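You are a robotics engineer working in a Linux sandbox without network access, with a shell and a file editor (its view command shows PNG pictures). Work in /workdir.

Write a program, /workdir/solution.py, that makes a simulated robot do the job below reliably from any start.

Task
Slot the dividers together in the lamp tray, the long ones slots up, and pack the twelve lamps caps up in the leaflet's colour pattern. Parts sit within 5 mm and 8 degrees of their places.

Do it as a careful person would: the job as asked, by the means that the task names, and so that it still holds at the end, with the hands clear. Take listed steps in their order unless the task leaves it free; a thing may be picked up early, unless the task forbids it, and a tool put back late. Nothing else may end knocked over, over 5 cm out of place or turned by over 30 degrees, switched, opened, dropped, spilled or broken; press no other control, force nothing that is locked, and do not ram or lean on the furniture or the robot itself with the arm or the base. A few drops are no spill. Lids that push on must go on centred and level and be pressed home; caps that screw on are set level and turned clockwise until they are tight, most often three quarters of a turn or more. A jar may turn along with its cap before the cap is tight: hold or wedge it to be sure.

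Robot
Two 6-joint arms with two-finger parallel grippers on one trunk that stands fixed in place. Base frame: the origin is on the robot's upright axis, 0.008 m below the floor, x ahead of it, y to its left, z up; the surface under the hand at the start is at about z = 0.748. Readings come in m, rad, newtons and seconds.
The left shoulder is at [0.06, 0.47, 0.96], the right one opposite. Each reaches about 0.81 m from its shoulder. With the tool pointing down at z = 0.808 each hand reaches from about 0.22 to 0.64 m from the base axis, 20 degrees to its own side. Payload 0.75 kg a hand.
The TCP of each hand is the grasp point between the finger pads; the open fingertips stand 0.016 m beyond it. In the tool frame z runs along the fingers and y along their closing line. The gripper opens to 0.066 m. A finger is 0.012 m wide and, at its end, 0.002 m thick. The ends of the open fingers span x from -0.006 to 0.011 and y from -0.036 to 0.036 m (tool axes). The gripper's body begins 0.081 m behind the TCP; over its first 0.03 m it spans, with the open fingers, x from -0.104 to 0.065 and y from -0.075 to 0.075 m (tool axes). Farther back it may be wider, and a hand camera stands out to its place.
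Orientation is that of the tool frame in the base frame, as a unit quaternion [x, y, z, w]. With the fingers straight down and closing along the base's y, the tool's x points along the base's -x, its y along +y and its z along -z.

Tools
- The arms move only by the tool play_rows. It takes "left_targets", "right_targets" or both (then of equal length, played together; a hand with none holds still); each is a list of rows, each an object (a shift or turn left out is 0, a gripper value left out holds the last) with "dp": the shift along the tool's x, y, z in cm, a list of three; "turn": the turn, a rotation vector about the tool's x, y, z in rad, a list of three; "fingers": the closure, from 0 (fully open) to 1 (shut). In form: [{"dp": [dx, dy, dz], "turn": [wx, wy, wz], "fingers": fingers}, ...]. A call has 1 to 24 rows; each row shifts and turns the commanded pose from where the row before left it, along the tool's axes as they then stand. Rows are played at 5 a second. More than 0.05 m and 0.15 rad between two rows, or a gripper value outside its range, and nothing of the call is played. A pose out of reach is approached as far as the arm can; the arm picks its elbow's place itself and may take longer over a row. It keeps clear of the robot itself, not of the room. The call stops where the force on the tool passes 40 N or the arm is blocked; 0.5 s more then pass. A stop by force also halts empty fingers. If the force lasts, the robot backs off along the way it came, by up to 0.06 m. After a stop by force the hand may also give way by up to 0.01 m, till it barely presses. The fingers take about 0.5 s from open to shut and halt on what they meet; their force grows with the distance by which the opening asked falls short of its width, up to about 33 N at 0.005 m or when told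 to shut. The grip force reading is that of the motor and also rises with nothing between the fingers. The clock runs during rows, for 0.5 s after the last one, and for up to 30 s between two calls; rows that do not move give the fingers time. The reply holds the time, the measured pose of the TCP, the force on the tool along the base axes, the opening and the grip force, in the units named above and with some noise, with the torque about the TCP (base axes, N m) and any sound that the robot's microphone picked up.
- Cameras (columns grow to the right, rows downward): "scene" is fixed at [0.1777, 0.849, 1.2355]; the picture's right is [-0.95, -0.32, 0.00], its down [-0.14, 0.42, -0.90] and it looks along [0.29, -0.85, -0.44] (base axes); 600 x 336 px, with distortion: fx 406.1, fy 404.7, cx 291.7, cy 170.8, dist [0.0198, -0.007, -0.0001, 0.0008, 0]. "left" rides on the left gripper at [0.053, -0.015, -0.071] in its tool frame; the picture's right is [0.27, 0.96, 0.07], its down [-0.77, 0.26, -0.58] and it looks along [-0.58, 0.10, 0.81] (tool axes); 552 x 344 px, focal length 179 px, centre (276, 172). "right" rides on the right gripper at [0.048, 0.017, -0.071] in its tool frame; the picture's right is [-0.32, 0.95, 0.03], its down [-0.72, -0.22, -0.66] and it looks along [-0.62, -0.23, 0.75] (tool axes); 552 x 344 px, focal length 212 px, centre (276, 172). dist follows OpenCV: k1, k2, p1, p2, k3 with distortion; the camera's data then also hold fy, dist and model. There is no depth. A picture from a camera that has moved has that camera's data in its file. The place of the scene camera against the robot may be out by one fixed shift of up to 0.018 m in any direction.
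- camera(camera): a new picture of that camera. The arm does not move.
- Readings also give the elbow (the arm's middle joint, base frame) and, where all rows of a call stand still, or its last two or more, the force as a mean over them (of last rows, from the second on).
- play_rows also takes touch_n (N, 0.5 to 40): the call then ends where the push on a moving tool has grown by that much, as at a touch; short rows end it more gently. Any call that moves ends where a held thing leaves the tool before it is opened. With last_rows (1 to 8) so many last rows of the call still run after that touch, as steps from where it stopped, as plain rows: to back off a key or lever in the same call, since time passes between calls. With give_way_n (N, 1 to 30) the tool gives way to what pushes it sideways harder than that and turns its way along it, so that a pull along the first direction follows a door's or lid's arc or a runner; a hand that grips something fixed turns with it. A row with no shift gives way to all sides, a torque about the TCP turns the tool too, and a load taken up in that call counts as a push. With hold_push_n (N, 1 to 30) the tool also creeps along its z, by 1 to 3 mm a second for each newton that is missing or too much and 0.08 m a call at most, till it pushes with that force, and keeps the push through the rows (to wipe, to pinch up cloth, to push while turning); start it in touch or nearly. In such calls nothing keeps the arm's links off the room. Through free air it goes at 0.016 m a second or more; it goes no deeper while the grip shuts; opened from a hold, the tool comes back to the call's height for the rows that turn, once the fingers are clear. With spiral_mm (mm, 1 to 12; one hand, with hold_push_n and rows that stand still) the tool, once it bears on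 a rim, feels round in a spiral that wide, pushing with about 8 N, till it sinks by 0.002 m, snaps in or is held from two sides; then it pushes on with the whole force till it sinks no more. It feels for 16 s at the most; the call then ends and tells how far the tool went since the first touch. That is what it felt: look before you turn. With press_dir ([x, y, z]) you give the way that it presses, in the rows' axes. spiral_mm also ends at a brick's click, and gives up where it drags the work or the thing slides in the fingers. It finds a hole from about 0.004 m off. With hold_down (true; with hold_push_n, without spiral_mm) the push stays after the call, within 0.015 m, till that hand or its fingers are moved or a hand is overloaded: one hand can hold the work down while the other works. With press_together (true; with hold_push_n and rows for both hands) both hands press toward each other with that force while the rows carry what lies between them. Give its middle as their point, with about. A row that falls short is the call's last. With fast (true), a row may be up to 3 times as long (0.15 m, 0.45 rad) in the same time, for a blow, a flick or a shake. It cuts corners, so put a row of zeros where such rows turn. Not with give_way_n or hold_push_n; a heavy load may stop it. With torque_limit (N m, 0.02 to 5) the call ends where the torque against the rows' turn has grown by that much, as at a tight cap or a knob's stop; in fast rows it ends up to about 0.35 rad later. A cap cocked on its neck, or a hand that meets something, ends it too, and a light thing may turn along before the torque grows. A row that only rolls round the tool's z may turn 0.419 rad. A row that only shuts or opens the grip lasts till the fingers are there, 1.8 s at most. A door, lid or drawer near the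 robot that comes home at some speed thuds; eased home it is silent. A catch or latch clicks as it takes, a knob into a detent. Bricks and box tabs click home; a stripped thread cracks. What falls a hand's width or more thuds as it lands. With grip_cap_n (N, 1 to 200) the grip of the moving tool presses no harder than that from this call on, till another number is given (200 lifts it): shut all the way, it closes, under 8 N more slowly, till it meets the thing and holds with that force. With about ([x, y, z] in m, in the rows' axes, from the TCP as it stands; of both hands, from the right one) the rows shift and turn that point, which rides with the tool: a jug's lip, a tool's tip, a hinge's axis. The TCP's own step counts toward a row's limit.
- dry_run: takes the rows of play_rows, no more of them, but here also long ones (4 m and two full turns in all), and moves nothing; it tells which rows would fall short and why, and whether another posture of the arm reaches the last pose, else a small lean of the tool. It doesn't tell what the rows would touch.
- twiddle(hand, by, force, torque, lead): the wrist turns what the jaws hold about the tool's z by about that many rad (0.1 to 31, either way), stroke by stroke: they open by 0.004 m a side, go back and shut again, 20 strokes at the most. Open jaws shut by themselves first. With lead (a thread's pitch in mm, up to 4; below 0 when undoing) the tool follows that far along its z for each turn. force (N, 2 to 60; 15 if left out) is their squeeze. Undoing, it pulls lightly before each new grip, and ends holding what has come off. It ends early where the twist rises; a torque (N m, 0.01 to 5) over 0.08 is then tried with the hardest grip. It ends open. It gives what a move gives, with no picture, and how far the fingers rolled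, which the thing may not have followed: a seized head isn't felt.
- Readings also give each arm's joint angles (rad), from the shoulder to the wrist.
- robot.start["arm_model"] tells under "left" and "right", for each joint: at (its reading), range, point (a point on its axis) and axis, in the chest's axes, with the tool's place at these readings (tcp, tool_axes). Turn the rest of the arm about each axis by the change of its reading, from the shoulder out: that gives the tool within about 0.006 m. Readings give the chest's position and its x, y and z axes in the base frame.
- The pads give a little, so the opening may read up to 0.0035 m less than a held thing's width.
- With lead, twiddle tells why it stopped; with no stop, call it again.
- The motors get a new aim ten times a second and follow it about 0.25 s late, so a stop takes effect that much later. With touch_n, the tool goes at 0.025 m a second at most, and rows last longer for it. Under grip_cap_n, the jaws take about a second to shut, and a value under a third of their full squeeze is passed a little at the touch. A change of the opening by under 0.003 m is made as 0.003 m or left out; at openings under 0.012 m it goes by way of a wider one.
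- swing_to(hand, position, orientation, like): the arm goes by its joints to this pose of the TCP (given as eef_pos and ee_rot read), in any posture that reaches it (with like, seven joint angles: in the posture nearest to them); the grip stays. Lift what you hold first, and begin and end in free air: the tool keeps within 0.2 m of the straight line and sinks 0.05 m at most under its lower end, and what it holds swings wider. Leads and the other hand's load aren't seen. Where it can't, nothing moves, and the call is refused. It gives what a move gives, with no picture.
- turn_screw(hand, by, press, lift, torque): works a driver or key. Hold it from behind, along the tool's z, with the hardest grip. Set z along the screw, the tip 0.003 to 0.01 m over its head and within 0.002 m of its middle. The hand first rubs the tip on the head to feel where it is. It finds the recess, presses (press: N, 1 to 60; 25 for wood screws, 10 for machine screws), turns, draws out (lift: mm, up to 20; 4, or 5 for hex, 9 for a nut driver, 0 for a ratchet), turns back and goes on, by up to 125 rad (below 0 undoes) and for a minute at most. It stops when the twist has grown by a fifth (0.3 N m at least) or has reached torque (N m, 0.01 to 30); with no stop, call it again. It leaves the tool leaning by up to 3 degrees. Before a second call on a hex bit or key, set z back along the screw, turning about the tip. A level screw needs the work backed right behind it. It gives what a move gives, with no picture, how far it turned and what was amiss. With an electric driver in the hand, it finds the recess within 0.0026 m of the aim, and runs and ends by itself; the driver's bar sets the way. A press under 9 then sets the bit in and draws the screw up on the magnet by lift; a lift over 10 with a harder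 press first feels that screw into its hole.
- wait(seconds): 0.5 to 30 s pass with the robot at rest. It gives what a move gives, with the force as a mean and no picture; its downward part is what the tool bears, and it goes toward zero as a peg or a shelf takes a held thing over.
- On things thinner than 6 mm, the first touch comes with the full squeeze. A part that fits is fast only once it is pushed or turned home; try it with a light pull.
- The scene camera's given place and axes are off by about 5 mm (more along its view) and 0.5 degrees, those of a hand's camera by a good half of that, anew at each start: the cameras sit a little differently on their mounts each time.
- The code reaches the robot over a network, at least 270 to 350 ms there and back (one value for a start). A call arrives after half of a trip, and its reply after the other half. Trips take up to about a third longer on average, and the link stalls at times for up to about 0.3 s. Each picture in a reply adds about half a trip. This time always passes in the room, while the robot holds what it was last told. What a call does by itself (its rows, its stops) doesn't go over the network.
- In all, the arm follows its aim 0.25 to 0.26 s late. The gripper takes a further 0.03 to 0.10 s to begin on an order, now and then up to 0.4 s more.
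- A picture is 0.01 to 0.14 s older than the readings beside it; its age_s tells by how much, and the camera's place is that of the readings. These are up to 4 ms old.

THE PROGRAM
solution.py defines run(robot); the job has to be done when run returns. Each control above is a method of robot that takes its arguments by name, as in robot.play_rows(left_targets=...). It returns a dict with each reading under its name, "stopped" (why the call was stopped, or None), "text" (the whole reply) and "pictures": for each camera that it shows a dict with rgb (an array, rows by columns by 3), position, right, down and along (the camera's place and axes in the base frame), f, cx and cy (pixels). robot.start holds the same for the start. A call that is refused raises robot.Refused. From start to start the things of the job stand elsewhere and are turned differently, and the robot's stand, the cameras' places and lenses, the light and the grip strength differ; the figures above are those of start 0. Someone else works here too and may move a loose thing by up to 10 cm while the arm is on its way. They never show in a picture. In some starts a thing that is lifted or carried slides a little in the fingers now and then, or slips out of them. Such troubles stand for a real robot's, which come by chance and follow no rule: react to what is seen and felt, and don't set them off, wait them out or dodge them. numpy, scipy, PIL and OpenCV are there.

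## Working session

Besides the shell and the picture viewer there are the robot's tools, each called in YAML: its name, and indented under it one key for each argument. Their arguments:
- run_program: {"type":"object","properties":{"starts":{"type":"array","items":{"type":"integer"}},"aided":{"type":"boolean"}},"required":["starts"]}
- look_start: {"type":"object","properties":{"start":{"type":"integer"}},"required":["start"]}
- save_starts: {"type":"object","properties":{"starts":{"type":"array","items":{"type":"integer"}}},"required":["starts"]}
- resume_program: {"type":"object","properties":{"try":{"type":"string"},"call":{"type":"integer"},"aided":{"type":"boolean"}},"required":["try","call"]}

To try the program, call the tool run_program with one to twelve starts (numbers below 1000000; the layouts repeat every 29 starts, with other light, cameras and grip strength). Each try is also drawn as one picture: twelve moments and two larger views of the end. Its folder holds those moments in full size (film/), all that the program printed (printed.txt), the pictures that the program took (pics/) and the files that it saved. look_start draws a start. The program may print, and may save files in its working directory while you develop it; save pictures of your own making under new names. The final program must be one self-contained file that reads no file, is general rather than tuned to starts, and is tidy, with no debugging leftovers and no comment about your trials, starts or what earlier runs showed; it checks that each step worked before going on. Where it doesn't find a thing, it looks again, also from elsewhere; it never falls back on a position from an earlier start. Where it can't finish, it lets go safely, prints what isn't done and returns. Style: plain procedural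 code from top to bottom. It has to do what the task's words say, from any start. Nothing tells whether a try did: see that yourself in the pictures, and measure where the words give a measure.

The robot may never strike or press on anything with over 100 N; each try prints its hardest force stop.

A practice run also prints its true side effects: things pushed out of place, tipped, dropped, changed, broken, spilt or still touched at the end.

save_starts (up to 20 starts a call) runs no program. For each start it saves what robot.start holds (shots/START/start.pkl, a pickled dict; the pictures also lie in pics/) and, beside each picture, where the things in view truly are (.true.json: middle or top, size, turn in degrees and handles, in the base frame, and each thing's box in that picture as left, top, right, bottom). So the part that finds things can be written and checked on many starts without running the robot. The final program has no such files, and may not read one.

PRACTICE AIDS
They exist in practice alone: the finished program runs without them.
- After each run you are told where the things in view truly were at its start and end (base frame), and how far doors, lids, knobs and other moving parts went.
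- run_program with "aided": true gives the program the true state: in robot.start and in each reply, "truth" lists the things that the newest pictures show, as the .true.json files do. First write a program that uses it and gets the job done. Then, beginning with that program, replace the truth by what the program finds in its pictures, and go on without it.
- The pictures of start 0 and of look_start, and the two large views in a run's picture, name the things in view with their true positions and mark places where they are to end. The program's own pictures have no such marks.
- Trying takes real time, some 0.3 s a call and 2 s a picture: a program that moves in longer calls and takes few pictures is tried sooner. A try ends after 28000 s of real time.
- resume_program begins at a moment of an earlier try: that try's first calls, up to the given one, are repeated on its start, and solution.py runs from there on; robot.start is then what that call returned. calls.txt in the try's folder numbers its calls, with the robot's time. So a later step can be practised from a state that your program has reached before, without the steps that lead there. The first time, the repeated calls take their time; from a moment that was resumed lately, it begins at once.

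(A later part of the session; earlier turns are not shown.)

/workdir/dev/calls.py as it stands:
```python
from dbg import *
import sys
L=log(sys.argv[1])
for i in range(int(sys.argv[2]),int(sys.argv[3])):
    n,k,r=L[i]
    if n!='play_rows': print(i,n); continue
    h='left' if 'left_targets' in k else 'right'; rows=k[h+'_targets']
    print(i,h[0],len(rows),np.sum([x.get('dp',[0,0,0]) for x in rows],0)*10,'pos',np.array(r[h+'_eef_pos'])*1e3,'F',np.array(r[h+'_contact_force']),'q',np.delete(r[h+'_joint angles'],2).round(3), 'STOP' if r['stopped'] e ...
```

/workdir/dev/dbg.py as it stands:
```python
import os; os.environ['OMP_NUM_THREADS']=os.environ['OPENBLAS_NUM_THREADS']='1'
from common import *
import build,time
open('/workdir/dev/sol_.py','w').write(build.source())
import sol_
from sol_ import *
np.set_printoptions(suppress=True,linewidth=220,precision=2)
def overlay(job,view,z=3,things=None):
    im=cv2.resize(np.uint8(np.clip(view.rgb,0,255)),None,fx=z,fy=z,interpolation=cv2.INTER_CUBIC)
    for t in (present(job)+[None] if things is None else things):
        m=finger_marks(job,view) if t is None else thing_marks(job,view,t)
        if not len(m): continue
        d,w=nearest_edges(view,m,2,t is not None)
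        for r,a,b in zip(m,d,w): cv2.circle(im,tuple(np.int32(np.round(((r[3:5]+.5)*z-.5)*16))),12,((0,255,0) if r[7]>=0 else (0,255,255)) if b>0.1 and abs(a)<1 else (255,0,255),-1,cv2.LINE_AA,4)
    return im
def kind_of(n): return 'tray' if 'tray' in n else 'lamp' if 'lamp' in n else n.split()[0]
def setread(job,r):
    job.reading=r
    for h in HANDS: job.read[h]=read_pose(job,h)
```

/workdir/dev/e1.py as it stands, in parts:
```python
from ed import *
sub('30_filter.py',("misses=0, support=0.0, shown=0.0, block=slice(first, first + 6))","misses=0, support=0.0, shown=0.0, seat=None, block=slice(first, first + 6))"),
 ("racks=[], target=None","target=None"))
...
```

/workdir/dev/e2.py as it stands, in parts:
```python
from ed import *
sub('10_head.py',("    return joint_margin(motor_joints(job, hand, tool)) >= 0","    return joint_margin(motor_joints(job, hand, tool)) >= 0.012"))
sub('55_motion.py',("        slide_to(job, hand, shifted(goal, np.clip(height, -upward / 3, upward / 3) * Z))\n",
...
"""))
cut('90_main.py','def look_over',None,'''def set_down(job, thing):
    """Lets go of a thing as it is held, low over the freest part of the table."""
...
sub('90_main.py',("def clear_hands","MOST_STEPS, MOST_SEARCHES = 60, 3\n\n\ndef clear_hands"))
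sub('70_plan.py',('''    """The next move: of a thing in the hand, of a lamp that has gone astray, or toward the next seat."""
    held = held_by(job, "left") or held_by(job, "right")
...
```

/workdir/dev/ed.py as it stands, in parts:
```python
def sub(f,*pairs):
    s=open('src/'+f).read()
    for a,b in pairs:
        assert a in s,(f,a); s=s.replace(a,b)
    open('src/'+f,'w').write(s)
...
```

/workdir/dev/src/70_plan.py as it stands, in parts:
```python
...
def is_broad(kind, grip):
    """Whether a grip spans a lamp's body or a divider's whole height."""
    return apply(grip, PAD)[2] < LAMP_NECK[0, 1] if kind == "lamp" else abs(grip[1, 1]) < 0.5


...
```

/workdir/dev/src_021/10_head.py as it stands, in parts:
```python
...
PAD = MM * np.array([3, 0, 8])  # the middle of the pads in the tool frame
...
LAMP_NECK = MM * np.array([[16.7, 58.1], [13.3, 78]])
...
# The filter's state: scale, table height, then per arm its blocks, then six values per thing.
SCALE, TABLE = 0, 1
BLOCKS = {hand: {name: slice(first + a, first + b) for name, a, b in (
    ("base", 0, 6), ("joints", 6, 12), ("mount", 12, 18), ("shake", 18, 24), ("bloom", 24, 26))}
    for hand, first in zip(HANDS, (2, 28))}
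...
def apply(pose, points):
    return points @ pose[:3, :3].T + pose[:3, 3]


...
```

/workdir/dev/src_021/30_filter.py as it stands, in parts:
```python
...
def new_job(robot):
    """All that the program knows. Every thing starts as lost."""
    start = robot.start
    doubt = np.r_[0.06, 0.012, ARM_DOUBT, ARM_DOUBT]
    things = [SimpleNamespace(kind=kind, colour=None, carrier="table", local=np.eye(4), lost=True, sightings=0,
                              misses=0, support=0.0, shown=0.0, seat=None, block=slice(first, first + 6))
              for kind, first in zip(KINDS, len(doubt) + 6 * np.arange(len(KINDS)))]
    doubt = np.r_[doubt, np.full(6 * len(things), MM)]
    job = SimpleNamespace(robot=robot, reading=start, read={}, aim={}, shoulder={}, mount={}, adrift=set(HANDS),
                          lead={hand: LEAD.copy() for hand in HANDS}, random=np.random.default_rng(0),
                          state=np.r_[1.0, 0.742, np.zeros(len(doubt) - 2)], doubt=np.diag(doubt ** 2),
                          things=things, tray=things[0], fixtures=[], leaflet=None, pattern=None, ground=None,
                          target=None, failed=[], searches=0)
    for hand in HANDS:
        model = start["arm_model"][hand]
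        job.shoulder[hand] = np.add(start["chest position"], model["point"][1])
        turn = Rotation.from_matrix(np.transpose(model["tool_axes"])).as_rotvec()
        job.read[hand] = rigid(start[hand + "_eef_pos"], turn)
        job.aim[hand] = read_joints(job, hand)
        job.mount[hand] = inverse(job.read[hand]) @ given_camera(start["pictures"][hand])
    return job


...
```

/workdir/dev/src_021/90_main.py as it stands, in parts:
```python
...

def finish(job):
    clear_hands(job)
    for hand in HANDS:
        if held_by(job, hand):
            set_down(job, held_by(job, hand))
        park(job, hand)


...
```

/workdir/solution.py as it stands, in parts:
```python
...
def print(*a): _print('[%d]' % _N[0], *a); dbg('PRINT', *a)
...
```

```bash
cd /workdir/dev; awk -F'[][ ]' '($2>=56 && $2<=74)' ../runs/022_start102/out.txt | cut -c1-120; echo; awk -F'[][ ]' '($2>=136 && $2<=152)' ../runs/022_start108/out.txt | cut -c1-150; python3 calls.py 022_start108 441 451;  python3 calls.py 021_start99 435 445; python3 calls.py 022_start102 61 71
```

```text
[57 144]   look r pick_up 0.2s o3.1 tray 0.00/0 it 0.85/19 tilt 0.5 pad [-19.9  -0.6  48.4] ang -39.5
[59 148]   look r pick_up 0.4s o3.1 tray 0.00/0 it 0.37/16 tilt 1.4 pad [-19.9  -0.7  48.3] ang -39.5 low#2 0.37/16
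[61 153]   look r watch 0.4s o3.1 tray 1.00/125 it 0.71/18 tilt 0.3 pad [-19.8  -0.7  48.3] ang -39.5
[63 158]   look l look_at 0.7s o66.0 tray 0.93/335 it 0.89/42 tilt 0.3 pad [-20.4  -0.7  48.4] ang -39.8
[65 161]   look r watch 0.4s o3.1 tray 1.00/200 it 0.37/14 tilt 0.3 pad [-20.6  -0.9  48.3] ang -39.7 low#2 0.37/14
[66 161]   look l look_at 0.5s o66.0 tray 0.94/260 it 0.95/57 tilt 0.4 pad [-20.8  -0.9  48.3] ang -39.6
[67 164]    settle 1 [ 0.5  0.9 -5.7] -> [ 0.1  0.1 -3.8]
[68 166]    down [ 0.1 -2.1 -1. ] F [1.7 0.6 4.6]
[69 168]    down [2.6 0.1 3.7] F [-13.4  -6.3   5.3]
[70 169]    down [ 5.4  1.6 15.3] F [ 1.3 -1.1 17.1]
[71 169]   look r watch 0.4s o3.1 tray 1.00/325 it 0.49/18 tilt 1.5 pad [-21.   -0.9  48.3] ang -39.5 low#2 0.49/18
[72 169]   look l look_at 0.6s o66.0 tray 0.92/221 it 0.99/51 tilt 1.2 pad [-20.8  -1.   48.4] ang -40.0
[72 169] PRINT Setback: the long divider didn't go into its place
[73 174] MOVE long divider #2 right  margin 9.0 tilt 40 held [ 538.5 -124.8  808. ]

[136 279]   look r confirm 0.4s o14.1 tray 1.00/176 it 1.00/42 tilt 0.0 pad [ 45.9  -1.4 142. ] ang -52.6
[136 279] END [ 0.3 -0.   0. ] tray [488.4  19.1] empty 15
[136 279] MOVE short divider #4 right  margin 8.1 tilt 20 [ 372.9 -254.9  788.2] [493.1 -28.1 788.2]
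[139 287]   look r look_at 0.7s o65.5 tray 0.96/84 it 0.30/112 tilt 0.4 pad [-31.    9.3 240.5] ang 0.6 low#4 0.30/112
[141 290]   look r look_at 2.5s o65.5 tray 0.97/167 it 0.30/99 tilt 0.4 pad [-32.5  -5.8 242. ] ang 0.7 short#4 LOST
[141 290] PRINT Setback: the short divider isn't where it was
[143 296]   look r look_at 2.3s o65.5 tray 0.92/130 it 0.96/88 tilt 0.2 pad [ 45.1  36.  308.8] ang 0.5 short#4 found
[145 301]   look r look_at 0.5s o65.5 tray 0.93/102 it 0.96/95 tilt 0.3 pad [ -1.   44.6 310.4] ang 0.2
[147 306]   look r look_at 0.7s o65.5 tray 0.98/165 it 1.00/81 tilt 0.3 pad [-44.4  -6.  309.2] ang 0.1
[147 306] MOVE short divider #4 right  margin 8.2 tilt 20 [ 370.6 -229.   787.7] [493.  -28.4 788.3]
[149 310]   look r look_at 0.7s o65.5 tray 1.00/10 it 0.94/112 tilt 0.2 pad [-28.4  14.7 243.9] ang 0.1
[152 318]   look r close_in 0.3s o27.6 tray 0.00/0 it 0.92/109 tilt 0.1 pad [47.8 -0.2 78.8] ang -19.6
441 l 4 [-8.39 -3.58 18.41] pos [549.5 198.8 766.5] F [-31.   13.2   4.1] q [0.45 1.21 0.54 0.17 1.59 0.49] 
442 camera
443 l 2 [ -0.17  -5.25 -26.16] pos [550.6 199.6 768.1] F [ 35.1 -16.   -7.3] q [0.44 1.2  0.54 0.17 1.59 0.5 ] 
444 l 2 [ 0.24  0.05 -0.4 ] pos [550.2 199.7 768.6] F [ 3.9 -1.4 -6. ] q [0.44 1.19 0.56 0.17 1.58 0.5 ] 
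445 l 2 [ 0.73  4.97 22.87] pos [551.6 199.3 772.1] F [ 2.1 -1.8  4.7] q [0.44 1.19 0.54 0.17 1.59 0.49] 
446 l 2 [ 2.62 -2.04  5.48] pos [548.4 198.8 765.4] F [-30.9  16.    3.6] q [0.45 1.2  0.55 0.17 1.59 0.5 ] 
447 l 2 [ -2.48  -2.57 -28.58] pos [549.8 198.5 769.7] F [19.3 -9.6 -6.7] q [0.45 1.2  0.53 0.17 1.6  0.5 ] 
448 l 2 [ 0.38  0.35 -0.21] pos [549.6 198.8 769.3] F [ 35.2 -17.3  -7.1] q [0.44 1.2  0.54 0.17 1.6  0.5 ] 
449 l 2 [-0.01 -0.03 -0.15] pos [549.4 199.4 768.8] F [ 35.4 -16.6  -7. ] q [0.44 1.2  0.55 0.17 1.59 0.5 ] 
450 l 2 [-0.08 -0.1  -0.29] pos [549.4 199.4 768.8] F [ 35.4 -17.1  -6.8] q [0.44 1.2  0.55 0.17 1.59 0.5 ] 
435 l 6 [-0.5   0.23 34.88] pos [476.2  39.3 894.4] F [ 26.1 -25.7  -0.2] q [ 0.8   0.95  0.6   0.    1.49 -2.75] 
436 camera
437 l 2 [-0.69 -0.18  3.39] pos [475.2  39.4 890.8] F [ 26.  -26.1   1.1] q [ 0.81  0.94  0.64 -0.01  1.46 -2.73] 
438 l 2 [0.   0.14 0.28] pos [475.   39.2 890.8] F [ 20.1 -20.8  -0.9] q [ 0.81  0.94  0.64 -0.01  1.46 -2.73] 
439 l 2 [ 0.1   0.04 -0.13] pos [475.2  38.9 890.5] F [ 25.6 -26.1   0. ] q [ 0.81  0.93  0.66 -0.01  1.45 -2.73] 
440 l 2 [-0.21 -0.09  0.13] pos [475.2  38.9 890.5] F [ 25.9 -25.8   0.6] q [ 0.81  0.93  0.66 -0.01  1.45 -2.73] 
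441 l 2 [-0.14 -0.06 -0.14] pos [475.2  38.9 890.5] F [ 24.7 -25.7   0.9] q [ 0.81  0.93  0.66 -0.01  1.45 -2.73] 
442 l 2 [-0.14 -0.06 -0.14] pos [475.2  38.9 890.5] F [ 25.5 -25.1   0.8] q [ 0.81  0.93  0.66 -0.01  1.45 -2.73] 
443 l 2 [-0.14 -0.06 -0.14] pos [474.3  38.8 891.4] F [ 17.6 -17.5  -1.1] q [ 0.81  0.92  0.66 -0.01  1.44 -2.73] 
444 l 2 [ 2.05 -5.13 -0.75] pos [476.4  40.7 891.5] F [ 11.5 -12.3  -4.1] q [ 0.8   0.92  0.66 -0.01  1.44 -2.74] 
61 camera
62 l 15 [-340.13 -264.3    47.81] pos [ 412.2   54.4 1050.6] F [-8.2 12.4 -3.8] q [ 0.88  0.21  1.49 -0.04  0.76 -0.03] 
63 camera
64 r 7 [36.75  4.06 51.33] pos [ 529.3 -123.   873. ] F [2.4 2.2 5.8] q [ 0.51  0.61  1.44  0.64  0.68 -1.15] 
65 camera
66 camera
67 r 2 [-4.32 -1.39 -0.25] pos [ 529.9 -122.4  871.6] F [-15.3  -7.3   0.2] q [ 0.51  0.62  1.43  0.64  0.68 -1.15] 
68 r 4 [14.    1.92 13.72] pos [ 529.6 -123.4  856.1] F [1.7 0.6 4.6] q [ 0.51  0.64  1.45  0.67  0.65 -1.18] 
69 r 3 [-1.88 -3.76  6.07] pos [ 531.6 -121.1  849.6] F [-13.4  -6.3   5.3] q [ 0.51  0.66  1.45  0.7   0.63 -1.22] 
70 r 4 [14.43  5.01 11.55] pos [ 533.4 -119.8  849.7] F [ 1.3 -1.1 17.1] q [ 0.5   0.66  1.45  0.73  0.61 -1.25] 
```

```bash
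cd /workdir/dev; cat > /tmp/e.py <<'E'
import sys; sys.path.insert(0,'/workdir/dev')
from ed import *
sub('70_plan.py',('''    """Whether a grip spans a lamp's body or a divider's whole height."""
    return apply(grip, PAD)[2] < LAMP_NECK[0, 1] if kind == "lamp" else abs(grip[1, 1]) < 0.5
''','''    """Whether a grip spans a lamp's body."""
    return kind == "lamp" and apply(grip, PAD)[2] < LAMP_NECK[0, 1]
'''))
sub('10_head.py',('''SCALE, TABLE = 0, 1
''','''SCALE, TABLE = 0, 1
ROUGH_TABLE = 0.742  # where the cameras begin to measure the table's height
'''))
sub('30_filter.py',('np.r_[1.0, 0.742, np.zeros','np.r_[1.0, ROUGH_TABLE, np.zeros'))
sub('90_main.py',('''def finish(job):
''','''def finish(job):
    """Lets go of anything still held and takes both hands away."""
'''),('''    try:
        finish(job)
    except (Setback, robot.Refused) as setback:
        print("Setback:", setback)
''','''    for _ in range(3):
        try:
            finish(job)
            break
        except (Setback, robot.Refused) as setback:
            print("Setback:", setback)
'''))
E
python3 /tmp/e.py; python3 lint.py; python3 build.py; cp -r src src_023; python3 -m py_compile ../solution.py; grep -nE "truth|open\(|pickle|dbg|debug|TODO|start [0-9]|print\(" ../solution.py; grep -nE "#" ../solution.py | grep -v -- "-----" | cut -c1-170 | sed 's/.*#/#/'
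```

```text
unused ['run'] twice set()
run unused set() undefined {'setback'} shadow set()
2149 lines
2134:            print("Setback:", setback)
2142:            print("Setback:", setback)
2144:        print("Not done: the tray, its parts or the pattern weren't found.")
2146:        print("Not done. Not in place:", ", ".join(name_of(seat) for seat in empty_seats(job)))
2148:        print("Done: the dividers are slotted together and the lamps stand in the leaflet's pattern.")
# The robot.
# the farthest that the wrist is taken from the shoulder
# friction lag, backward and forward
# z, least x, greatest x, thickness
# rail, camera, bracket, motors
# where the robot lets no hand go
# the middle of the pads in the tool frame
# the corner of the fingertips that is lowest when the tool leans outward
# The parts at scale 1. Their origin is the middle of the underside, x runs along their length.
# half length, half width, height
# half length, half width, floor
# in pitches
# radius, height
# the plate and the two combs under a divider
# The filter's state: scale, table height, then per arm its blocks, then six values per thing.
# where the cameras begin to measure the table's height
# Kinds of edge. Kinds 1 to 3 are the rims of the three colours.
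# so many marks of a thing have to show for a verdict on it
# and this share of them has to lie on edges
# Cardboard that faces up is brighter than this.
# A bright edge doesn't show against other cardboard.
# More clearance than this isn't measured.
# about how far a radian of each joint counts
# A divider may swivel in the fingers.
# The shoulder sticks on the way up.
# the part of the table that is searched
# Places on the leaflet: to the right of its middle and up from its foot, in widths.
# place, outward
# a margin that needs no bettering, and the least that will do
# the opening of fingers that only push
# the angle between the tool's z and the middle of what the camera sees past the fingertips
# for the left hand: the point looked at, heading, angle from straight down, distance
# limits of the grip in newtons
# The camera hangs under the tool and won't see the thing from above.
# A view of its face comes first.
```

run_program:
  starts: [112,113,114,115,116,117,118,119,120,121,122,123]

```text
start 112: the program ran to its end; ended at 884 s after 518 calls; force stops 0; side effects: none; picture: runs/023_start112/film.png
truly, at the start (base frame, m): lamp tray middle [0.476, -0.014, 0.754], turned -13.0 degrees; long divider middle [0.41, 0.259, 0.762], turned -90.0 degrees; long divider middle [0.449, 0.259, 0.762], turned -90.0 degrees; short divider middle [0.309, -0.16, 0.762], turned 65.0 degrees; short divider middle [0.345, -0.177, 0.762], turned 65.0 degrees; short divider middle [0.38, -0.194, 0.762], turned 65.0 degrees; red lamp middle [0.427, -0.219, 0.78], turned 131.0 degrees; yellow lamp middle [0.585, -0.349, 0.78], turned 144.0 degrees; blue lamp middle [0.575, -0.262, 0.78], turned -93.0 degrees; red lamp middle [0.298, 0.034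, 0.78], turned -120.0 degrees; yellow lamp middle [0.295, 0.347, 0.78], turned 81.0 degrees; blue lamp middle [0.363, -0.431, 0.78], turned -35.0 degrees; red lamp middle [0.369, 0.118, 0.78], turned -130.0 degrees; yellow lamp middle [0.46, -0.43, 0.78], turned 75.0 degrees; blue lamp middle [0.583, -0.154, 0.78], turned -2.0 degrees; red lamp middle [0.309, 0.217, 0.78], turned -54.0 degrees
truly, at the end (base frame, m): lamp tray middle [0.478, -0.01, 0.754], turned -13.0 degrees; long divider middle [0.484, 0.014, 0.761], turned -13.0 degrees; long divider middle [0.473, -0.033, 0.761], turned 167.0 degrees; short divider middle [0.526, -0.021, 0.761], turned -103.0 degrees; short divider middle [0.479, -0.01, 0.761], turned 77.0 degrees; short divider middle [0.431, 0.001, 0.761], turned -103.0 degrees; red lamp middle [0.464, 0.043, 0.784], turned 178.0 degrees; yellow lamp middle [0.55, -0.026, 0.784], turned -110.0 degrees; blue lamp middle [0.455, -0.005, 0.784], turned -76.0 degrees; red lamp middle [0.502, -0.014, 0.784], turned -133.0 degrees; yellow lamp middle [0.444, -0.052, 0.784], turned -82.0 degrees; blue lamp middle [0.418, 0.055, 0.784], turned 116.0 degrees; red lamp middle [0.538, -0.074, 0.784], turned 171.0 degrees; yellow lamp middle [0.406, 0.007, 0.784], turned 107.0 degrees; blue lamp middle [0.56, 0.021, 0.784], turned 44.0 degrees; red lamp middle [0.396, -0.041, 0.784], turned -51.0 degrees
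Done: the dividers are slotted together and the lamps stand in the leaflet's pattern.

start 113: the program ran to its end; ended at 1072 s after 590 calls; force stops 0; side effects: none; picture: runs/023_start113/film.png
truly, at the start (base frame, m): lamp tray middle [0.533, -0.027, 0.772], turned -135.0 degrees; long divider middle [0.307, 0.303, 0.78], turned -85.0 degrees; long divider middle [0.348, 0.307, 0.78], turned -85.0 degrees; short divider middle [0.404, -0.274, 0.78], turned 114.0 degrees; short divider middle [0.441, -0.257, 0.78], turned 114.0 degrees; short divider middle [0.479, -0.241, 0.78], turned 114.0 degrees; red lamp middle [0.697, 0.337, 0.799], turned -117.0 degrees; yellow lamp middle [0.34, -0.15, 0.799], turned -79.0 degrees; blue lamp middle [0.635, -0.285, 0.799], turned -26.0 degrees; red lamp middle [0.505, 0.303, 0.799], turned -176.0 degrees; yellow lamp middle [0.643, 0.17, 0.799], turned 104.0 degrees; blue lamp middle [0.347, 0.046, 0.799], turned -10.0 degrees; red lamp middle [0.421, 0.357, 0.799], turned -70.0 degrees; yellow lamp middle [0.555, -0.279, 0.799], turned 5.0 degrees; blue lamp middle [0.536, 0.402, 0.799], turned 126.0 degrees; red lamp middle [0.706, -0.376, 0.799], turned -49.0 degrees
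truly, at the end (base frame, m): lamp tray middle [0.53, -0.027, 0.772], turned -134.0 degrees; long divider middle [0.549, -0.044, 0.779], turned 46.0 degrees; long divider middle [0.512, -0.009, 0.779], turned 46.0 degrees; short divider middle [0.566, 0.009, 0.779], turned -45.0 degrees; short divider middle [0.53, -0.027, 0.779], turned -45.0 degrees; short divider middle [0.495, -0.063, 0.779], turned -44.0 degrees; red lamp middle [0.548, 0.063, 0.803], turned -145.0 degrees; yellow lamp middle [0.477, -0.079, 0.803], turned -121.0 degrees; blue lamp middle [0.618, -0.007, 0.803], turned -69.0 degrees; red lamp middle [0.514, -0.045, 0.803], turned 70.0 degrees; yellow lamp middle [0.585, 0.026, 0.803], turned 106.0 degrees; blue lamp middle [0.478, -0.008, 0.803], turned -68.0 degrees; red lamp middle [0.44, -0.045, 0.803], turned -144.0 degrees; yellow lamp middle [0.511, 0.027, 0.803], turned 52.0 degrees; blue lamp middle [0.514, -0.118, 0.803], turned 5.0 degrees; red lamp middle [0.586, -0.044, 0.803], turned -47.0 degrees
Done: the dividers are slotted together and the lamps stand in the leaflet's pattern.

start 114: the program ran to its end; ended at 899 s after 512 calls; force stops 0; side effects: none; picture: runs/023_start114/film.png
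truly, at the start (base frame, m): lamp tray middle [0.494, -0.182, 0.767], turned 157.0 degrees; long divider middle [0.453, 0.158, 0.775], turned -127.0 degrees; long divider middle [0.485, 0.133, 0.775], turned -127.0 degrees; short divider middle [0.29, -0.398, 0.775], turned 80.0 degrees; short divider middle [0.33, -0.406, 0.775], turned 80.0 degrees; short divider middle [0.37, -0.413, 0.775], turned 80.0 degrees; red lamp middle [0.52, -0.571, 0.794], turned 142.0 degrees; yellow lamp middle [0.346, -0.08, 0.794], turned -88.0 degrees; blue lamp middle [0.659, 0.278, 0.794], turned -177.0 degrees; red lamp middle [0.657, -0.586, 0.794], turned -34.0 degrees; yellow lamp middle [0.531, -0.35, 0.794], turned 67.0 degrees; blue lamp middle [0.56, 0.323, 0.794], turned 55.0 degrees; red lamp middle [0.499, -0.04, 0.794], turned 108.0 degrees; yellow lamp middle [0.605, -0.048, 0.794], turned -21.0 degrees; blue lamp middle [0.454, -0.377, 0.794], turned -28.0 degrees; red lamp middle [0.357, -0.535, 0.794], turned 77.0 degrees
truly, at the end (base frame, m): lamp tray middle [0.497, -0.18, 0.767], turned 157.0 degrees; long divider middle [0.507, -0.157, 0.774], turned 157.0 degrees; long divider middle [0.488, -0.203, 0.774], turned 157.0 degrees; short divider middle [0.545, -0.199, 0.774], turned 67.0 degrees; short divider middle [0.498, -0.18, 0.774], turned 68.0 degrees; short divider middle [0.451, -0.16, 0.774], turned 67.0 degrees; red lamp middle [0.549, -0.255, 0.798], turned 180.0 degrees; yellow lamp middle [0.428, -0.149, 0.798], turned -123.0 degrees; blue lamp middle [0.449, -0.106, 0.798], turned 116.0 degrees; red lamp middle [0.522, -0.191, 0.798], turned 4.0 degrees; yellow lamp middle [0.567, -0.209, 0.798], turned 90.0 degrees; blue lamp middle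 [0.502, -0.236, 0.798], turned -41.0 degrees; red lamp middle [0.494, -0.123, 0.798], turned 92.0 degrees; yellow lamp middle [0.543, -0.142, 0.798], turned -57.0 degrees; blue lamp middle [0.476, -0.17, 0.798], turned -20.0 degrees; red lamp middle [0.407, -0.196, 0.798], turned 115.0 degrees
Done: the dividers are slotted together and the lamps stand in the leaflet's pattern.

start 115: the program ran to its end; ended at 982 s after 557 calls; force stops 1, the hardest at 40 N; side effects: none; picture: runs/023_start115/film.png
truly, at the start (base frame, m): lamp tray middle [0.454, 0.046, 0.766], turned -63.0 degrees; long divider middle [0.237, 0.297, 0.773], turned -78.0 degrees; long divider middle [0.276, 0.305, 0.773], turned -78.0 degrees; short divider middle [0.323, -0.223, 0.773], turned 102.0 degrees; short divider middle [0.363, -0.214, 0.773], turned 102.0 degrees; short divider middle [0.402, -0.206, 0.773], turned 102.0 degrees; red lamp middle [0.705, -0.19, 0.792], turned -69.0 degrees; blue lamp middle [0.522, -0.142, 0.792], turned 31.0 degrees; yellow lamp middle [0.465, 0.447, 0.792], turned 77.0 degrees; red lamp middle [0.572, -0.078, 0.792], turned 93.0 degrees; blue lamp middle [0.642, 0.389, 0.792], turned -125.0 degrees; yellow lamp middle [0.497, -0.311, 0.792], turned -131.0 degrees; red lamp middle [0.477, -0.443, 0.792], turned 80.0 degrees; blue lamp middle [0.596, 0.049, 0.792], turned 104.0 degrees; yellow lamp middle [0.309, -0.033, 0.792], turned 13.0 degrees; red lamp middle [0.378, 0.254, 0.792], turned 25.0 degrees
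truly, at the end (base frame, m): lamp tray middle [0.455, 0.046, 0.766], turned -63.0 degrees; long divider middle [0.477, 0.058, 0.772], turned -63.0 degrees; long divider middle [0.432, 0.035, 0.772], turned -63.0 degrees; short divider middle [0.478, 0.001, 0.772], turned 27.0 degrees; short divider middle [0.455, 0.046, 0.772], turned 27.0 degrees; short divider middle [0.431, 0.092, 0.772], turned -153.0 degrees; red lamp middle [0.469, 0.024, 0.796], turned -87.0 degrees; blue lamp middle [0.399, 0.046, 0.796], turned 78.0 degrees; yellow lamp middle [0.443, 0.07, 0.796], turned 62.0 degrees; red lamp middle [0.489, 0.092, 0.796], turned 126.0 degrees; blue lamp middle [0.489, -0.023, 0.796], turned -158.0 degrees; yellow lamp middle [0.42, 0.0, 0.796], turned 106.0 degrees; red lamp middle [0.446, -0.045, 0.796], turned 138.0 degrees; blue lamp middle [0.512, 0.046, 0.796], turned 87.0 degrees; yellow lamp middle [0.535, 0.001, 0.796], turned 42.0 degrees; red lamp middle [0.375, 0.089, 0.796], turned 38.0 degrees
Setback: the short divider isn't where it was
Setback: the left arm stopped: stopped in row 1 (left hand): the force on the tool passed its limit at 40 N (the readings are from after the stop); the commanded pose is now the measured one
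Done: the dividers are slotted together and the lamps stand in the leaflet's pattern.

start 116: the program ran to its end; ended at 1008 s after 557 calls; force stops 0; side effects: none; picture: runs/023_start116/film.png
truly, at the start (base frame, m): lamp tray middle [0.475, 0.081, 0.772], turned -92.0 degrees; long divider middle [0.314, 0.318, 0.78], turned -82.0 degrees; long divider middle [0.354, 0.324, 0.78], turned -82.0 degrees; short divider middle [0.325, -0.256, 0.78], turned 92.0 degrees; short divider middle [0.365, -0.254, 0.78], turned 92.0 degrees; short divider middle [0.405, -0.253, 0.78], turned 92.0 degrees; red lamp middle [0.422, 0.329, 0.798], turned -31.0 degrees; yellow lamp middle [0.523, 0.323, 0.798], turned -179.0 degrees; blue lamp middle [0.637, 0.072, 0.798], turned 124.0 degrees; red lamp middle [0.53, -0.407, 0.798], turned 63.0 degrees; yellow lamp middle [0.352, 0.034, 0.798], turned -160.0 degrees; blue lamp middle [0.61, 0.004, 0.798], turned 115.0 degrees; red lamp middle [0.594, 0.286, 0.798], turned 84.0 degrees; yellow lamp middle [0.553, -0.243, 0.798], turned 14.0 degrees; blue lamp middle [0.421, -0.136, 0.798], turned 76.0 degrees; red lamp middle [0.599, -0.068, 0.798], turned 136.0 degrees
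truly, at the end (base frame, m): lamp tray middle [0.471, 0.082, 0.772], turned -92.0 degrees; long divider middle [0.496, 0.08, 0.779], turned -92.0 degrees; long divider middle [0.446, 0.082, 0.779], turned -92.0 degrees; short divider middle [0.469, 0.032, 0.779], turned 178.0 degrees; short divider middle [0.471, 0.081, 0.779], turned 178.0 degrees; short divider middle [0.472, 0.131, 0.779], turned 178.0 degrees; red lamp middle [0.423, 0.158, 0.802], turned -62.0 degrees; yellow lamp middle [0.475, 0.156, 0.802], turned 150.0 degrees; blue lamp middle [0.522, 0.154, 0.802], turned 78.0 degrees; red lamp middle [0.417, 0.008, 0.802], turned -104.0 degrees; yellow lamp middle [0.469, 0.007, 0.802], turned -146.0 degrees; blue lamp middle [0.52, 0.005, 0.802], turned 84.0 degrees; red lamp middle [0.521, 0.106, 0.802], turned 68.0 degrees; yellow lamp middle [0.519, 0.056, 0.802], turned 132.0 degrees; blue lamp middle [0.42, 0.058, 0.802], turned 105.0 degrees; red lamp middle [0.471, 0.058, 0.802], turned 135.0 degrees
Done: the dividers are slotted together and the lamps stand in the leaflet's pattern.

start 117: the program ran to its end; ended at 977 s after 544 calls; force stops 0; side effects: none; picture: runs/023_start117/film.png
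truly, at the start (base frame, m): lamp tray middle [0.505, 0.016, 0.762], turned -58.0 degrees; long divider middle [0.311, 0.344, 0.771], turned -76.0 degrees; long divider middle [0.354, 0.355, 0.771], turned -76.0 degrees; short divider middle [0.323, -0.304, 0.771], turned 97.0 degrees; short divider middle [0.368, -0.299, 0.771], turned 97.0 degrees; short divider middle [0.413, -0.294, 0.771], turned 97.0 degrees; red lamp middle [0.493, -0.243, 0.792], turned -64.0 degrees; yellow lamp middle [0.694, 0.268, 0.792], turned -176.0 degrees; blue lamp middle [0.317, -0.058, 0.792], turned 68.0 degrees; red lamp middle [0.749, 0.369, 0.792], turned -160.0 degrees; yellow lamp middle [0.576, 0.227, 0.792], turned 69.0 degrees; blue lamp middle [0.542, -0.322, 0.792], turned 165.0 degrees; red lamp middle [0.562, 0.52, 0.792], turned 149.0 degrees; yellow lamp middle [0.506, -0.177, 0.792], turned -86.0 degrees; blue lamp middle [0.444, 0.385, 0.792], turned 12.0 degrees; red lamp middle [0.315, 0.141, 0.792], turned 111.0 degrees
truly, at the end (base frame, m): lamp tray middle [0.503, 0.017, 0.762], turned -58.0 degrees; long divider middle [0.526, 0.032, 0.77], turned 122.0 degrees; long divider middle [0.479, 0.002, 0.77], turned -58.0 degrees; short divider middle [0.533, -0.03, 0.77], turned -148.0 degrees; short divider middle [0.503, 0.017, 0.77], turned -148.0 degrees; short divider middle [0.473, 0.064, 0.77], turned 32.0 degrees; red lamp middle [0.5, -0.082, 0.796], turned -61.0 degrees; yellow lamp middle [0.568, 0.022, 0.796], turned 158.0 degrees; blue lamp middle [0.489, 0.039, 0.796], turned 86.0 degrees; red lamp middle [0.518, -0.009, 0.796], turned 174.0 degrees; yellow lamp middle [0.442, 0.01, 0.796], turned 43.0 degrees; blue lamp middle [0.592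, -0.024, 0.796], turned 93.0 degrees; red lamp middle [0.536, 0.069, 0.796], turned 91.0 degrees; yellow lamp middle [0.459, 0.087, 0.796], turned -6.0 degrees; blue lamp middle [0.505, 0.117, 0.796], turned 151.0 degrees; red lamp middle [0.411, 0.058, 0.796], turned 115.0 degrees
Setback: the short divider isn't where it was
Setback: the short divider isn't where it was
Done: the dividers are slotted together and the lamps stand in the leaflet's pattern.

start 118: the program ran to its end; ended at 948 s after 514 calls; force stops 0; side effects: none; picture: runs/023_start118/film.png
truly, at the start (base frame, m): lamp tray middle [0.462, 0.041, 0.764], turned 169.0 degrees; long divider middle [0.311, 0.307, 0.772], turned -106.0 degrees; long divider middle [0.35, 0.296, 0.772], turned -106.0 degrees; short divider middle [0.285, -0.243, 0.772], turned 134.0 degrees; short divider middle [0.314, -0.215, 0.772], turned 134.0 degrees; short divider middle [0.343, -0.187, 0.772], turned 134.0 degrees; red lamp middle [0.256, -0.387, 0.79], turned -177.0 degrees; blue lamp middle [0.41, 0.459, 0.79], turned 98.0 degrees; yellow lamp middle [0.499, 0.242, 0.79], turned 25.0 degrees; red lamp middle [0.58, 0.233, 0.79], turned 77.0 degrees; blue lamp middle [0.387, -0.064, 0.79], turned 162.0 degrees; yellow lamp middle [0.56, 0.326, 0.79], turned 20.0 degrees; red lamp middle [0.294, -0.079, 0.79], turned -153.0 degrees; blue lamp middle [0.312, 0.143, 0.79], turned 141.0 degrees; yellow lamp middle [0.462, -0.476, 0.79], turned -66.0 degrees; red lamp middle [0.599, -0.357, 0.79], turned 159.0 degrees
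truly, at the end (base frame, m): lamp tray middle [0.462, 0.042, 0.764], turned 169.0 degrees; long divider middle [0.458, 0.017, 0.771], turned -11.0 degrees; long divider middle [0.467, 0.065, 0.771], turned -11.0 degrees; short divider middle [0.511, 0.032, 0.771], turned 79.0 degrees; short divider middle [0.462, 0.041, 0.771], turned 79.0 degrees; short divider middle [0.413, 0.051, 0.771], turned 79.0 degrees; red lamp middle [0.446, 0.094, 0.794], turned 98.0 degrees; blue lamp middle [0.389, 0.056, 0.794], turned 132.0 degrees; yellow lamp middle [0.437, 0.047, 0.794], turned 0.0 degrees; red lamp middle [0.524, -0.02, 0.794], turned 157.0 degrees; blue lamp middle [0.535, 0.029, 0.794], turned -179.0 degrees; yellow lamp middle [0.543, 0.078, 0.794], turned -20.0 degrees; red lamp middle [0.379, 0.005, 0.794], turned -176.0 degrees; blue lamp middle [0.495, 0.087, 0.794], turned 146.0 degrees; yellow lamp middle [0.398, 0.106, 0.794], turned -136.0 degrees; red lamp middle [0.488, 0.037, 0.794], turned 178.0 degrees
Done: the dividers are slotted together and the lamps stand in the leaflet's pattern.

start 119: the program ran to its end; ended at 1045 s after 548 calls; force stops 0; side effects: none; picture: runs/023_start119/film.png
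truly, at the start (base frame, m): lamp tray middle [0.509, -0.053, 0.763], turned 176.0 degrees; long divider middle [0.294, 0.311, 0.771], turned -66.0 degrees; long divider middle [0.333, 0.328, 0.771], turned -66.0 degrees; short divider middle [0.363, -0.315, 0.771], turned 93.0 degrees; short divider middle [0.406, -0.313, 0.771], turned 93.0 degrees; short divider middle [0.448, -0.311, 0.771], turned 93.0 degrees; yellow lamp middle [0.43, 0.174, 0.79], turned -39.0 degrees; blue lamp middle [0.536, -0.185, 0.79], turned 105.0 degrees; red lamp middle [0.598, 0.137, 0.79], turned -111.0 degrees; yellow lamp middle [0.502, -0.476, 0.79], turned -73.0 degrees; blue lamp middle [0.507, -0.34, 0.79], turned 98.0 degrees; red lamp middle [0.502, 0.517, 0.79], turned 167.0 degrees; yellow lamp middle [0.43, 0.411, 0.79], turned -142.0 degrees; blue lamp middle [0.468, 0.226, 0.79], turned 178.0 degrees; red lamp middle [0.567, 0.226, 0.79], turned -59.0 degrees; yellow lamp middle [0.329, -0.08, 0.79], turned -120.0 degrees
truly, at the end (base frame, m): lamp tray middle [0.509, -0.054, 0.762], turned 176.0 degrees; long divider middle [0.512, -0.027, 0.77], turned 176.0 degrees; long divider middle [0.508, -0.08, 0.77], turned -4.0 degrees; short divider middle [0.562, -0.057, 0.77], turned -94.0 degrees; short divider middle [0.51, -0.053, 0.77], turned -94.0 degrees; short divider middle [0.458, -0.049, 0.77], turned -94.0 degrees; yellow lamp middle [0.488, 0.001, 0.794], turned -43.0 degrees; blue lamp middle [0.539, -0.004, 0.794], turned 85.0 degrees; red lamp middle [0.593, -0.008, 0.794], turned -160.0 degrees; yellow lamp middle [0.536, -0.056, 0.794], turned -77.0 degrees; blue lamp middle [0.479, -0.104, 0.794], turned 124.0 degrees; red lamp middle [0.531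, -0.109, 0.794], turned 89.0 degrees; yellow lamp middle [0.428, -0.101, 0.794], turned -72.0 degrees; blue lamp middle [0.431, -0.047, 0.794], turned 151.0 degrees; red lamp middle [0.484, -0.052, 0.794], turned -78.0 degrees; yellow lamp middle [0.584, -0.112, 0.794], turned -108.0 degrees
Setback: the long divider isn't where it was
Done: the dividers are slotted together and the lamps stand in the leaflet's pattern.

start 120: the program ran to its end; ended at 941 s after 539 calls; force stops 0; side effects: none; picture: runs/023_start120/film.png
truly, at the start (base frame, m): lamp tray middle [0.476, -0.023, 0.755], turned -85.0 degrees; long divider middle [0.33, 0.275, 0.762], turned -109.0 degrees; long divider middle [0.368, 0.262, 0.762], turned -109.0 degrees; short divider middle [0.361, -0.392, 0.762], turned 136.0 degrees; short divider middle [0.388, -0.363, 0.762], turned 136.0 degrees; short divider middle [0.415, -0.335, 0.762], turned 136.0 degrees; red lamp middle [0.29, -0.17, 0.781], turned 98.0 degrees; yellow lamp middle [0.454, 0.406, 0.781], turned -83.0 degrees; blue lamp middle [0.331, -0.485, 0.781], turned 58.0 degrees; red lamp middle [0.577, -0.352, 0.781], turned 100.0 degrees; yellow lamp middle [0.613, -0.013, 0.781], turned 136.0 degrees; blue lamp middle [0.357, 0.052, 0.781], turned -135.0 degrees; red lamp middle [0.429, -0.205, 0.781], turned -35.0 degrees; yellow lamp middle [0.578, -0.184, 0.781], turned -21.0 degrees; blue lamp middle [0.704, 0.126, 0.781], turned 144.0 degrees; red lamp middle [0.662, 0.366, 0.781], turned 109.0 degrees
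truly, at the end (base frame, m): lamp tray middle [0.471, -0.024, 0.755], turned -86.0 degrees; long divider middle [0.496, -0.022, 0.761], turned 94.0 degrees; long divider middle [0.447, -0.025, 0.761], turned 94.0 degrees; short divider middle [0.471, -0.024, 0.761], turned 4.0 degrees; short divider middle [0.467, 0.025, 0.761], turned -176.0 degrees; short divider middle [0.475, -0.072, 0.761], turned 5.0 degrees; red lamp middle [0.427, -0.1, 0.784], turned 103.0 degrees; yellow lamp middle [0.476, -0.097, 0.784], turned -150.0 degrees; blue lamp middle [0.423, -0.051, 0.784], turned 109.0 degrees; red lamp middle [0.474, -0.048, 0.784], turned 135.0 degrees; yellow lamp middle [0.524, -0.044, 0.784], turned 157.0 degrees; blue lamp middle [0.526, -0.094, 0.784], turned -100.0 degrees; red lamp middle [0.419, 0.046, 0.784], turned -44.0 degrees; yellow lamp middle [0.42, -0.002, 0.784], turned 1.0 degrees; blue lamp middle [0.471, -0.001, 0.784], turned 179.0 degrees; red lamp middle [0.52, 0.003, 0.784], turned 69.0 degrees
Done: the dividers are slotted together and the lamps stand in the leaflet's pattern.

start 121: the program ran to its end; ended at 1095 s after 580 calls; force stops 0; side effects: none; picture: runs/023_start121/film.png
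truly, at the start (base frame, m): lamp tray middle [0.522, 0.062, 0.761], turned -83.0 degrees; long divider middle [0.321, 0.409, 0.768], turned -84.0 degrees; long divider middle [0.36, 0.413, 0.768], turned -84.0 degrees; short divider middle [0.338, -0.114, 0.768], turned 66.0 degrees; short divider middle [0.374, -0.13, 0.768], turned 66.0 degrees; short divider middle [0.41, -0.147, 0.768], turned 66.0 degrees; blue lamp middle [0.602, 0.506, 0.787], turned 16.0 degrees; yellow lamp middle [0.675, 0.079, 0.787], turned 138.0 degrees; red lamp middle [0.59, 0.316, 0.787], turned -3.0 degrees; blue lamp middle [0.547, -0.107, 0.787], turned -7.0 degrees; yellow lamp middle [0.427, 0.401, 0.787], turned 56.0 degrees; red lamp middle [0.517, -0.194, 0.787], turned -87.0 degrees; blue lamp middle [0.326, -0.348, 0.787], turned -93.0 degrees; yellow lamp middle [0.511, -0.309, 0.787], turned 140.0 degrees; red lamp middle [0.575, -0.294, 0.787], turned -45.0 degrees; blue lamp middle [0.407, 0.287, 0.787], turned -122.0 degrees
truly, at the end (base frame, m): lamp tray middle [0.522, 0.063, 0.761], turned -83.0 degrees; long divider middle [0.547, 0.065, 0.767], turned 97.0 degrees; long divider middle [0.498, 0.06, 0.767], turned 97.0 degrees; short divider middle [0.528, 0.014, 0.767], turned 7.0 degrees; short divider middle [0.522, 0.063, 0.767], turned 6.0 degrees; short divider middle [0.517, 0.111, 0.768], turned -173.0 degrees; blue lamp middle [0.568, 0.09, 0.791], turned -22.0 degrees; yellow lamp middle [0.574, 0.045, 0.791], turned 100.0 degrees; red lamp middle [0.578, -0.004, 0.791], turned 43.0 degrees; blue lamp middle [0.525, 0.038, 0.791], turned 16.0 degrees; yellow lamp middle [0.516, 0.134, 0.791], turned 81.0 degrees; red lamp middle [0.52, 0.087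, 0.791], turned -2.0 degrees; blue lamp middle [0.465, 0.132, 0.791], turned 5.0 degrees; yellow lamp middle [0.469, 0.081, 0.791], turned 28.0 degrees; red lamp middle [0.476, 0.033, 0.791], turned 8.0 degrees; blue lamp middle [0.482, -0.016, 0.791], turned -10.0 degrees
Done: the dividers are slotted together and the lamps stand in the leaflet's pattern.

start 122: the program ran to its end; ended at 1636 s after 850 calls; force stops 1, the hardest at 40 N; side effects: party lamp0 on the floor; picture: runs/023_start122/film.png
truly, at the start (base frame, m): lamp tray middle [0.455, 0.106, 0.761], turned 95.0 degrees; long divider middle [0.292, 0.383, 0.77], turned -77.0 degrees; long divider middle [0.336, 0.392, 0.77], turned -77.0 degrees; short divider middle [0.34, -0.22, 0.77], turned 99.0 degrees; short divider middle [0.384, -0.213, 0.77], turned 99.0 degrees; short divider middle [0.428, -0.206, 0.77], turned 99.0 degrees; red lamp middle [0.479, -0.408, 0.791], turned 109.0 degrees; blue lamp middle [0.657, 0.059, 0.791], turned -119.0 degrees; yellow lamp middle [0.44, 0.265, 0.791], turned -82.0 degrees; red lamp middle [0.674, 0.443, 0.791], turned 126.0 degrees; blue lamp middle [0.414, -0.41, 0.791], turned 120.0 degrees; yellow lamp middle [0.644, -0.049, 0.791], turned 121.0 degrees; red lamp middle [0.314, 0.044, 0.791], turned -94.0 degrees; blue lamp middle [0.636, -0.231, 0.791], turned 37.0 degrees; yellow lamp middle [0.463, 0.354, 0.791], turned 39.0 degrees; red lamp middle [0.656, -0.334, 0.791], turned -100.0 degrees
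truly, at the end (base frame, m): lamp tray middle [0.452, 0.104, 0.761], turned 95.0 degrees; long divider middle [0.48, 0.107, 0.769], turned -85.0 degrees; long divider middle [0.425, 0.102, 0.769], turned -85.0 degrees; short divider middle [0.457, 0.048, 0.769], turned -175.0 degrees; short divider middle [0.452, 0.104, 0.769], turned -174.0 degrees; short divider middle [0.448, 0.159, 0.769], turned -175.0 degrees; blue lamp middle [0.459, 0.022, 0.795], turned -83.0 degrees; red lamp middle [0.506, 0.137, 0.795], turned -33.0 degrees; blue lamp middle [0.445, 0.188, 0.795], turned -104.0 degrees; yellow lamp middle [0.517, 0.025, 0.795], turned 113.0 degrees; red lamp middle [0.456, 0.077, 0.795], turned -71.0 degrees; blue lamp middle [0.395, 0.127, 0.795], turned -151.0 degrees; yellow lamp middle [0.451, 0.132, 0.795], turned 18.0 degrees; red lamp middle [0.404, 0.017, 0.795], turned -63.0 degrees; blue lamp middle [0.509, 0.083, 0.795], turned 18.0 degrees; yellow lamp middle [0.401, 0.071, 0.795], turned -113.0 degrees
Setback: the right arm stopped: stopped in row 4 (right hand): the force on the tool passed its limit at 40 N (the readings are from after the stop); the commanded pose is now the measured one
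Setback: the right hand doesn't get to its place
Setback: the left arm stopped: stopped in row 6 (left hand): the held thing left the tool; the commanded pose is now the measured one
Setback: the right arm stopped: stopped in row 8 (right hand): the held thing left the tool; the commanded pose is now the measured one
Setback: the left arm stopped: stopped in row 8 (left hand): the held thing left the tool; the commanded pose is now the measured one
Not done. Not in place: red lamp

start 123: the program ran to its end; ended at 1003 s after 558 calls; force stops 0; side effects: none; picture: runs/023_start123/film.png
truly, at the start (base frame, m): lamp tray middle [0.439, -0.031, 0.77], turned -97.0 degrees; long divider middle [0.339, 0.233, 0.778], turned -98.0 degrees; long divider middle [0.379, 0.228, 0.778], turned -98.0 degrees; short divider middle [0.394, -0.367, 0.778], turned 108.0 degrees; short divider middle [0.432, -0.355, 0.778], turned 108.0 degrees; short divider middle [0.47, -0.343, 0.778], turned 108.0 degrees; red lamp middle [0.547, 0.146, 0.797], turned -101.0 degrees; blue lamp middle [0.557, -0.523, 0.797], turned 88.0 degrees; yellow lamp middle [0.329, 0.063, 0.797], turned 117.0 degrees; red lamp middle [0.692, 0.212, 0.797], turned -25.0 degrees; blue lamp middle [0.436, -0.213, 0.797], turned 170.0 degrees; yellow lamp middle [0.561, -0.173, 0.797], turned -145.0 degrees; red lamp middle [0.547, -0.069, 0.797], turned -4.0 degrees; blue lamp middle [0.633, 0.169, 0.797], turned 20.0 degrees; yellow lamp middle [0.294, -0.411, 0.797], turned 120.0 degrees; red lamp middle [0.544, -0.363, 0.797], turned -39.0 degrees
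truly, at the end (base frame, m): lamp tray middle [0.438, -0.031, 0.77], turned -98.0 degrees; long divider middle [0.462, -0.035, 0.777], turned -97.0 degrees; long divider middle [0.413, -0.028, 0.777], turned -98.0 degrees; short divider middle [0.444, 0.017, 0.777], turned 172.0 degrees; short divider middle [0.438, -0.032, 0.777], turned -7.0 degrees; short divider middle [0.431, -0.08, 0.777], turned 172.0 degrees; red lamp middle [0.399, 0.047, 0.8], turned -108.0 degrees; blue lamp middle [0.447, 0.041, 0.8], turned 153.0 degrees; yellow lamp middle [0.442, -0.006, 0.8], turned 125.0 degrees; red lamp middle [0.491, -0.014, 0.8], turned -47.0 degrees; blue lamp middle [0.392, -0.001, 0.8], turned -180.0 degrees; yellow lamp middle [0.496, 0.035, 0.8], turned -92.0 degrees; red lamp middle [0.434, -0.055, 0.8], turned -8.0 degrees; blue lamp middle [0.485, -0.062, 0.8], turned -16.0 degrees; yellow lamp middle [0.477, -0.113, 0.8], turned 142.0 degrees; red lamp middle [0.378, -0.099, 0.8], turned -109.0 degrees
Setback: the left arm stopped: stopped in row 6 (left hand): the held thing left the tool; the commanded pose is now the measured one
Done: the dividers are slotted together and the lamps stand in the leaflet's pattern.
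```

```bash
cd /workdir; diff -q solution.py runs/023_start122/solution.py; ls runs/023_start122; ls runs/023_start122/film; ls runs/023_start122/pics | wc -l; ls runs/023_start122/pics | head -6; ls runs/023_start122/pics | tail -3; cat runs/023_start122/printed.txt | cut -c1-120; head -3 runs/023_start122/calls.txt; grep -v -E "play_rows$|camera$" runs/023_start122/calls.txt | cut -c1-200
```

```text
calls.txt
film
film.png
pics
printed.txt
solution.py
00_0s.png
01_57s.png
02_98s.png
03_167s.png
04_264s.png
05_370s.png
06_571s.png
07_747s.png
08_921s.png
09_1135s.png
10_1330s.png
11_1636s.png
630
000_left.json
000_left.png
000_right.json
000_right.png
000_scene.json
000_scene.png
909_right.png
912_left.json
912_left.png
Setback: the right arm stopped: stopped in row 4 (right hand): the force on the tool passed its limit at 40 N (the readi
Setback: the right hand doesn't get to its place
Setback: the left arm stopped: stopped in row 6 (left hand): the held thing left the tool; the commanded pose is now the
Setback: the right arm stopped: stopped in row 8 (right hand): the held thing left the tool; the commanded pose is now t
Setback: the left arm stopped: stopped in row 8 (left hand): the held thing left the tool; the commanded pose is now the
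Not done. Not in place: red lamp
1 0.9 s swing_to
2 4.3 s play_rows
3 5.5 s swing_to
1 0.9 s swing_to
3 5.5 s swing_to
302 563.1 s swing_to
392 720.4 s swing_to
600 1094.3 s swing_to
695 1263.8 s swing_to
```

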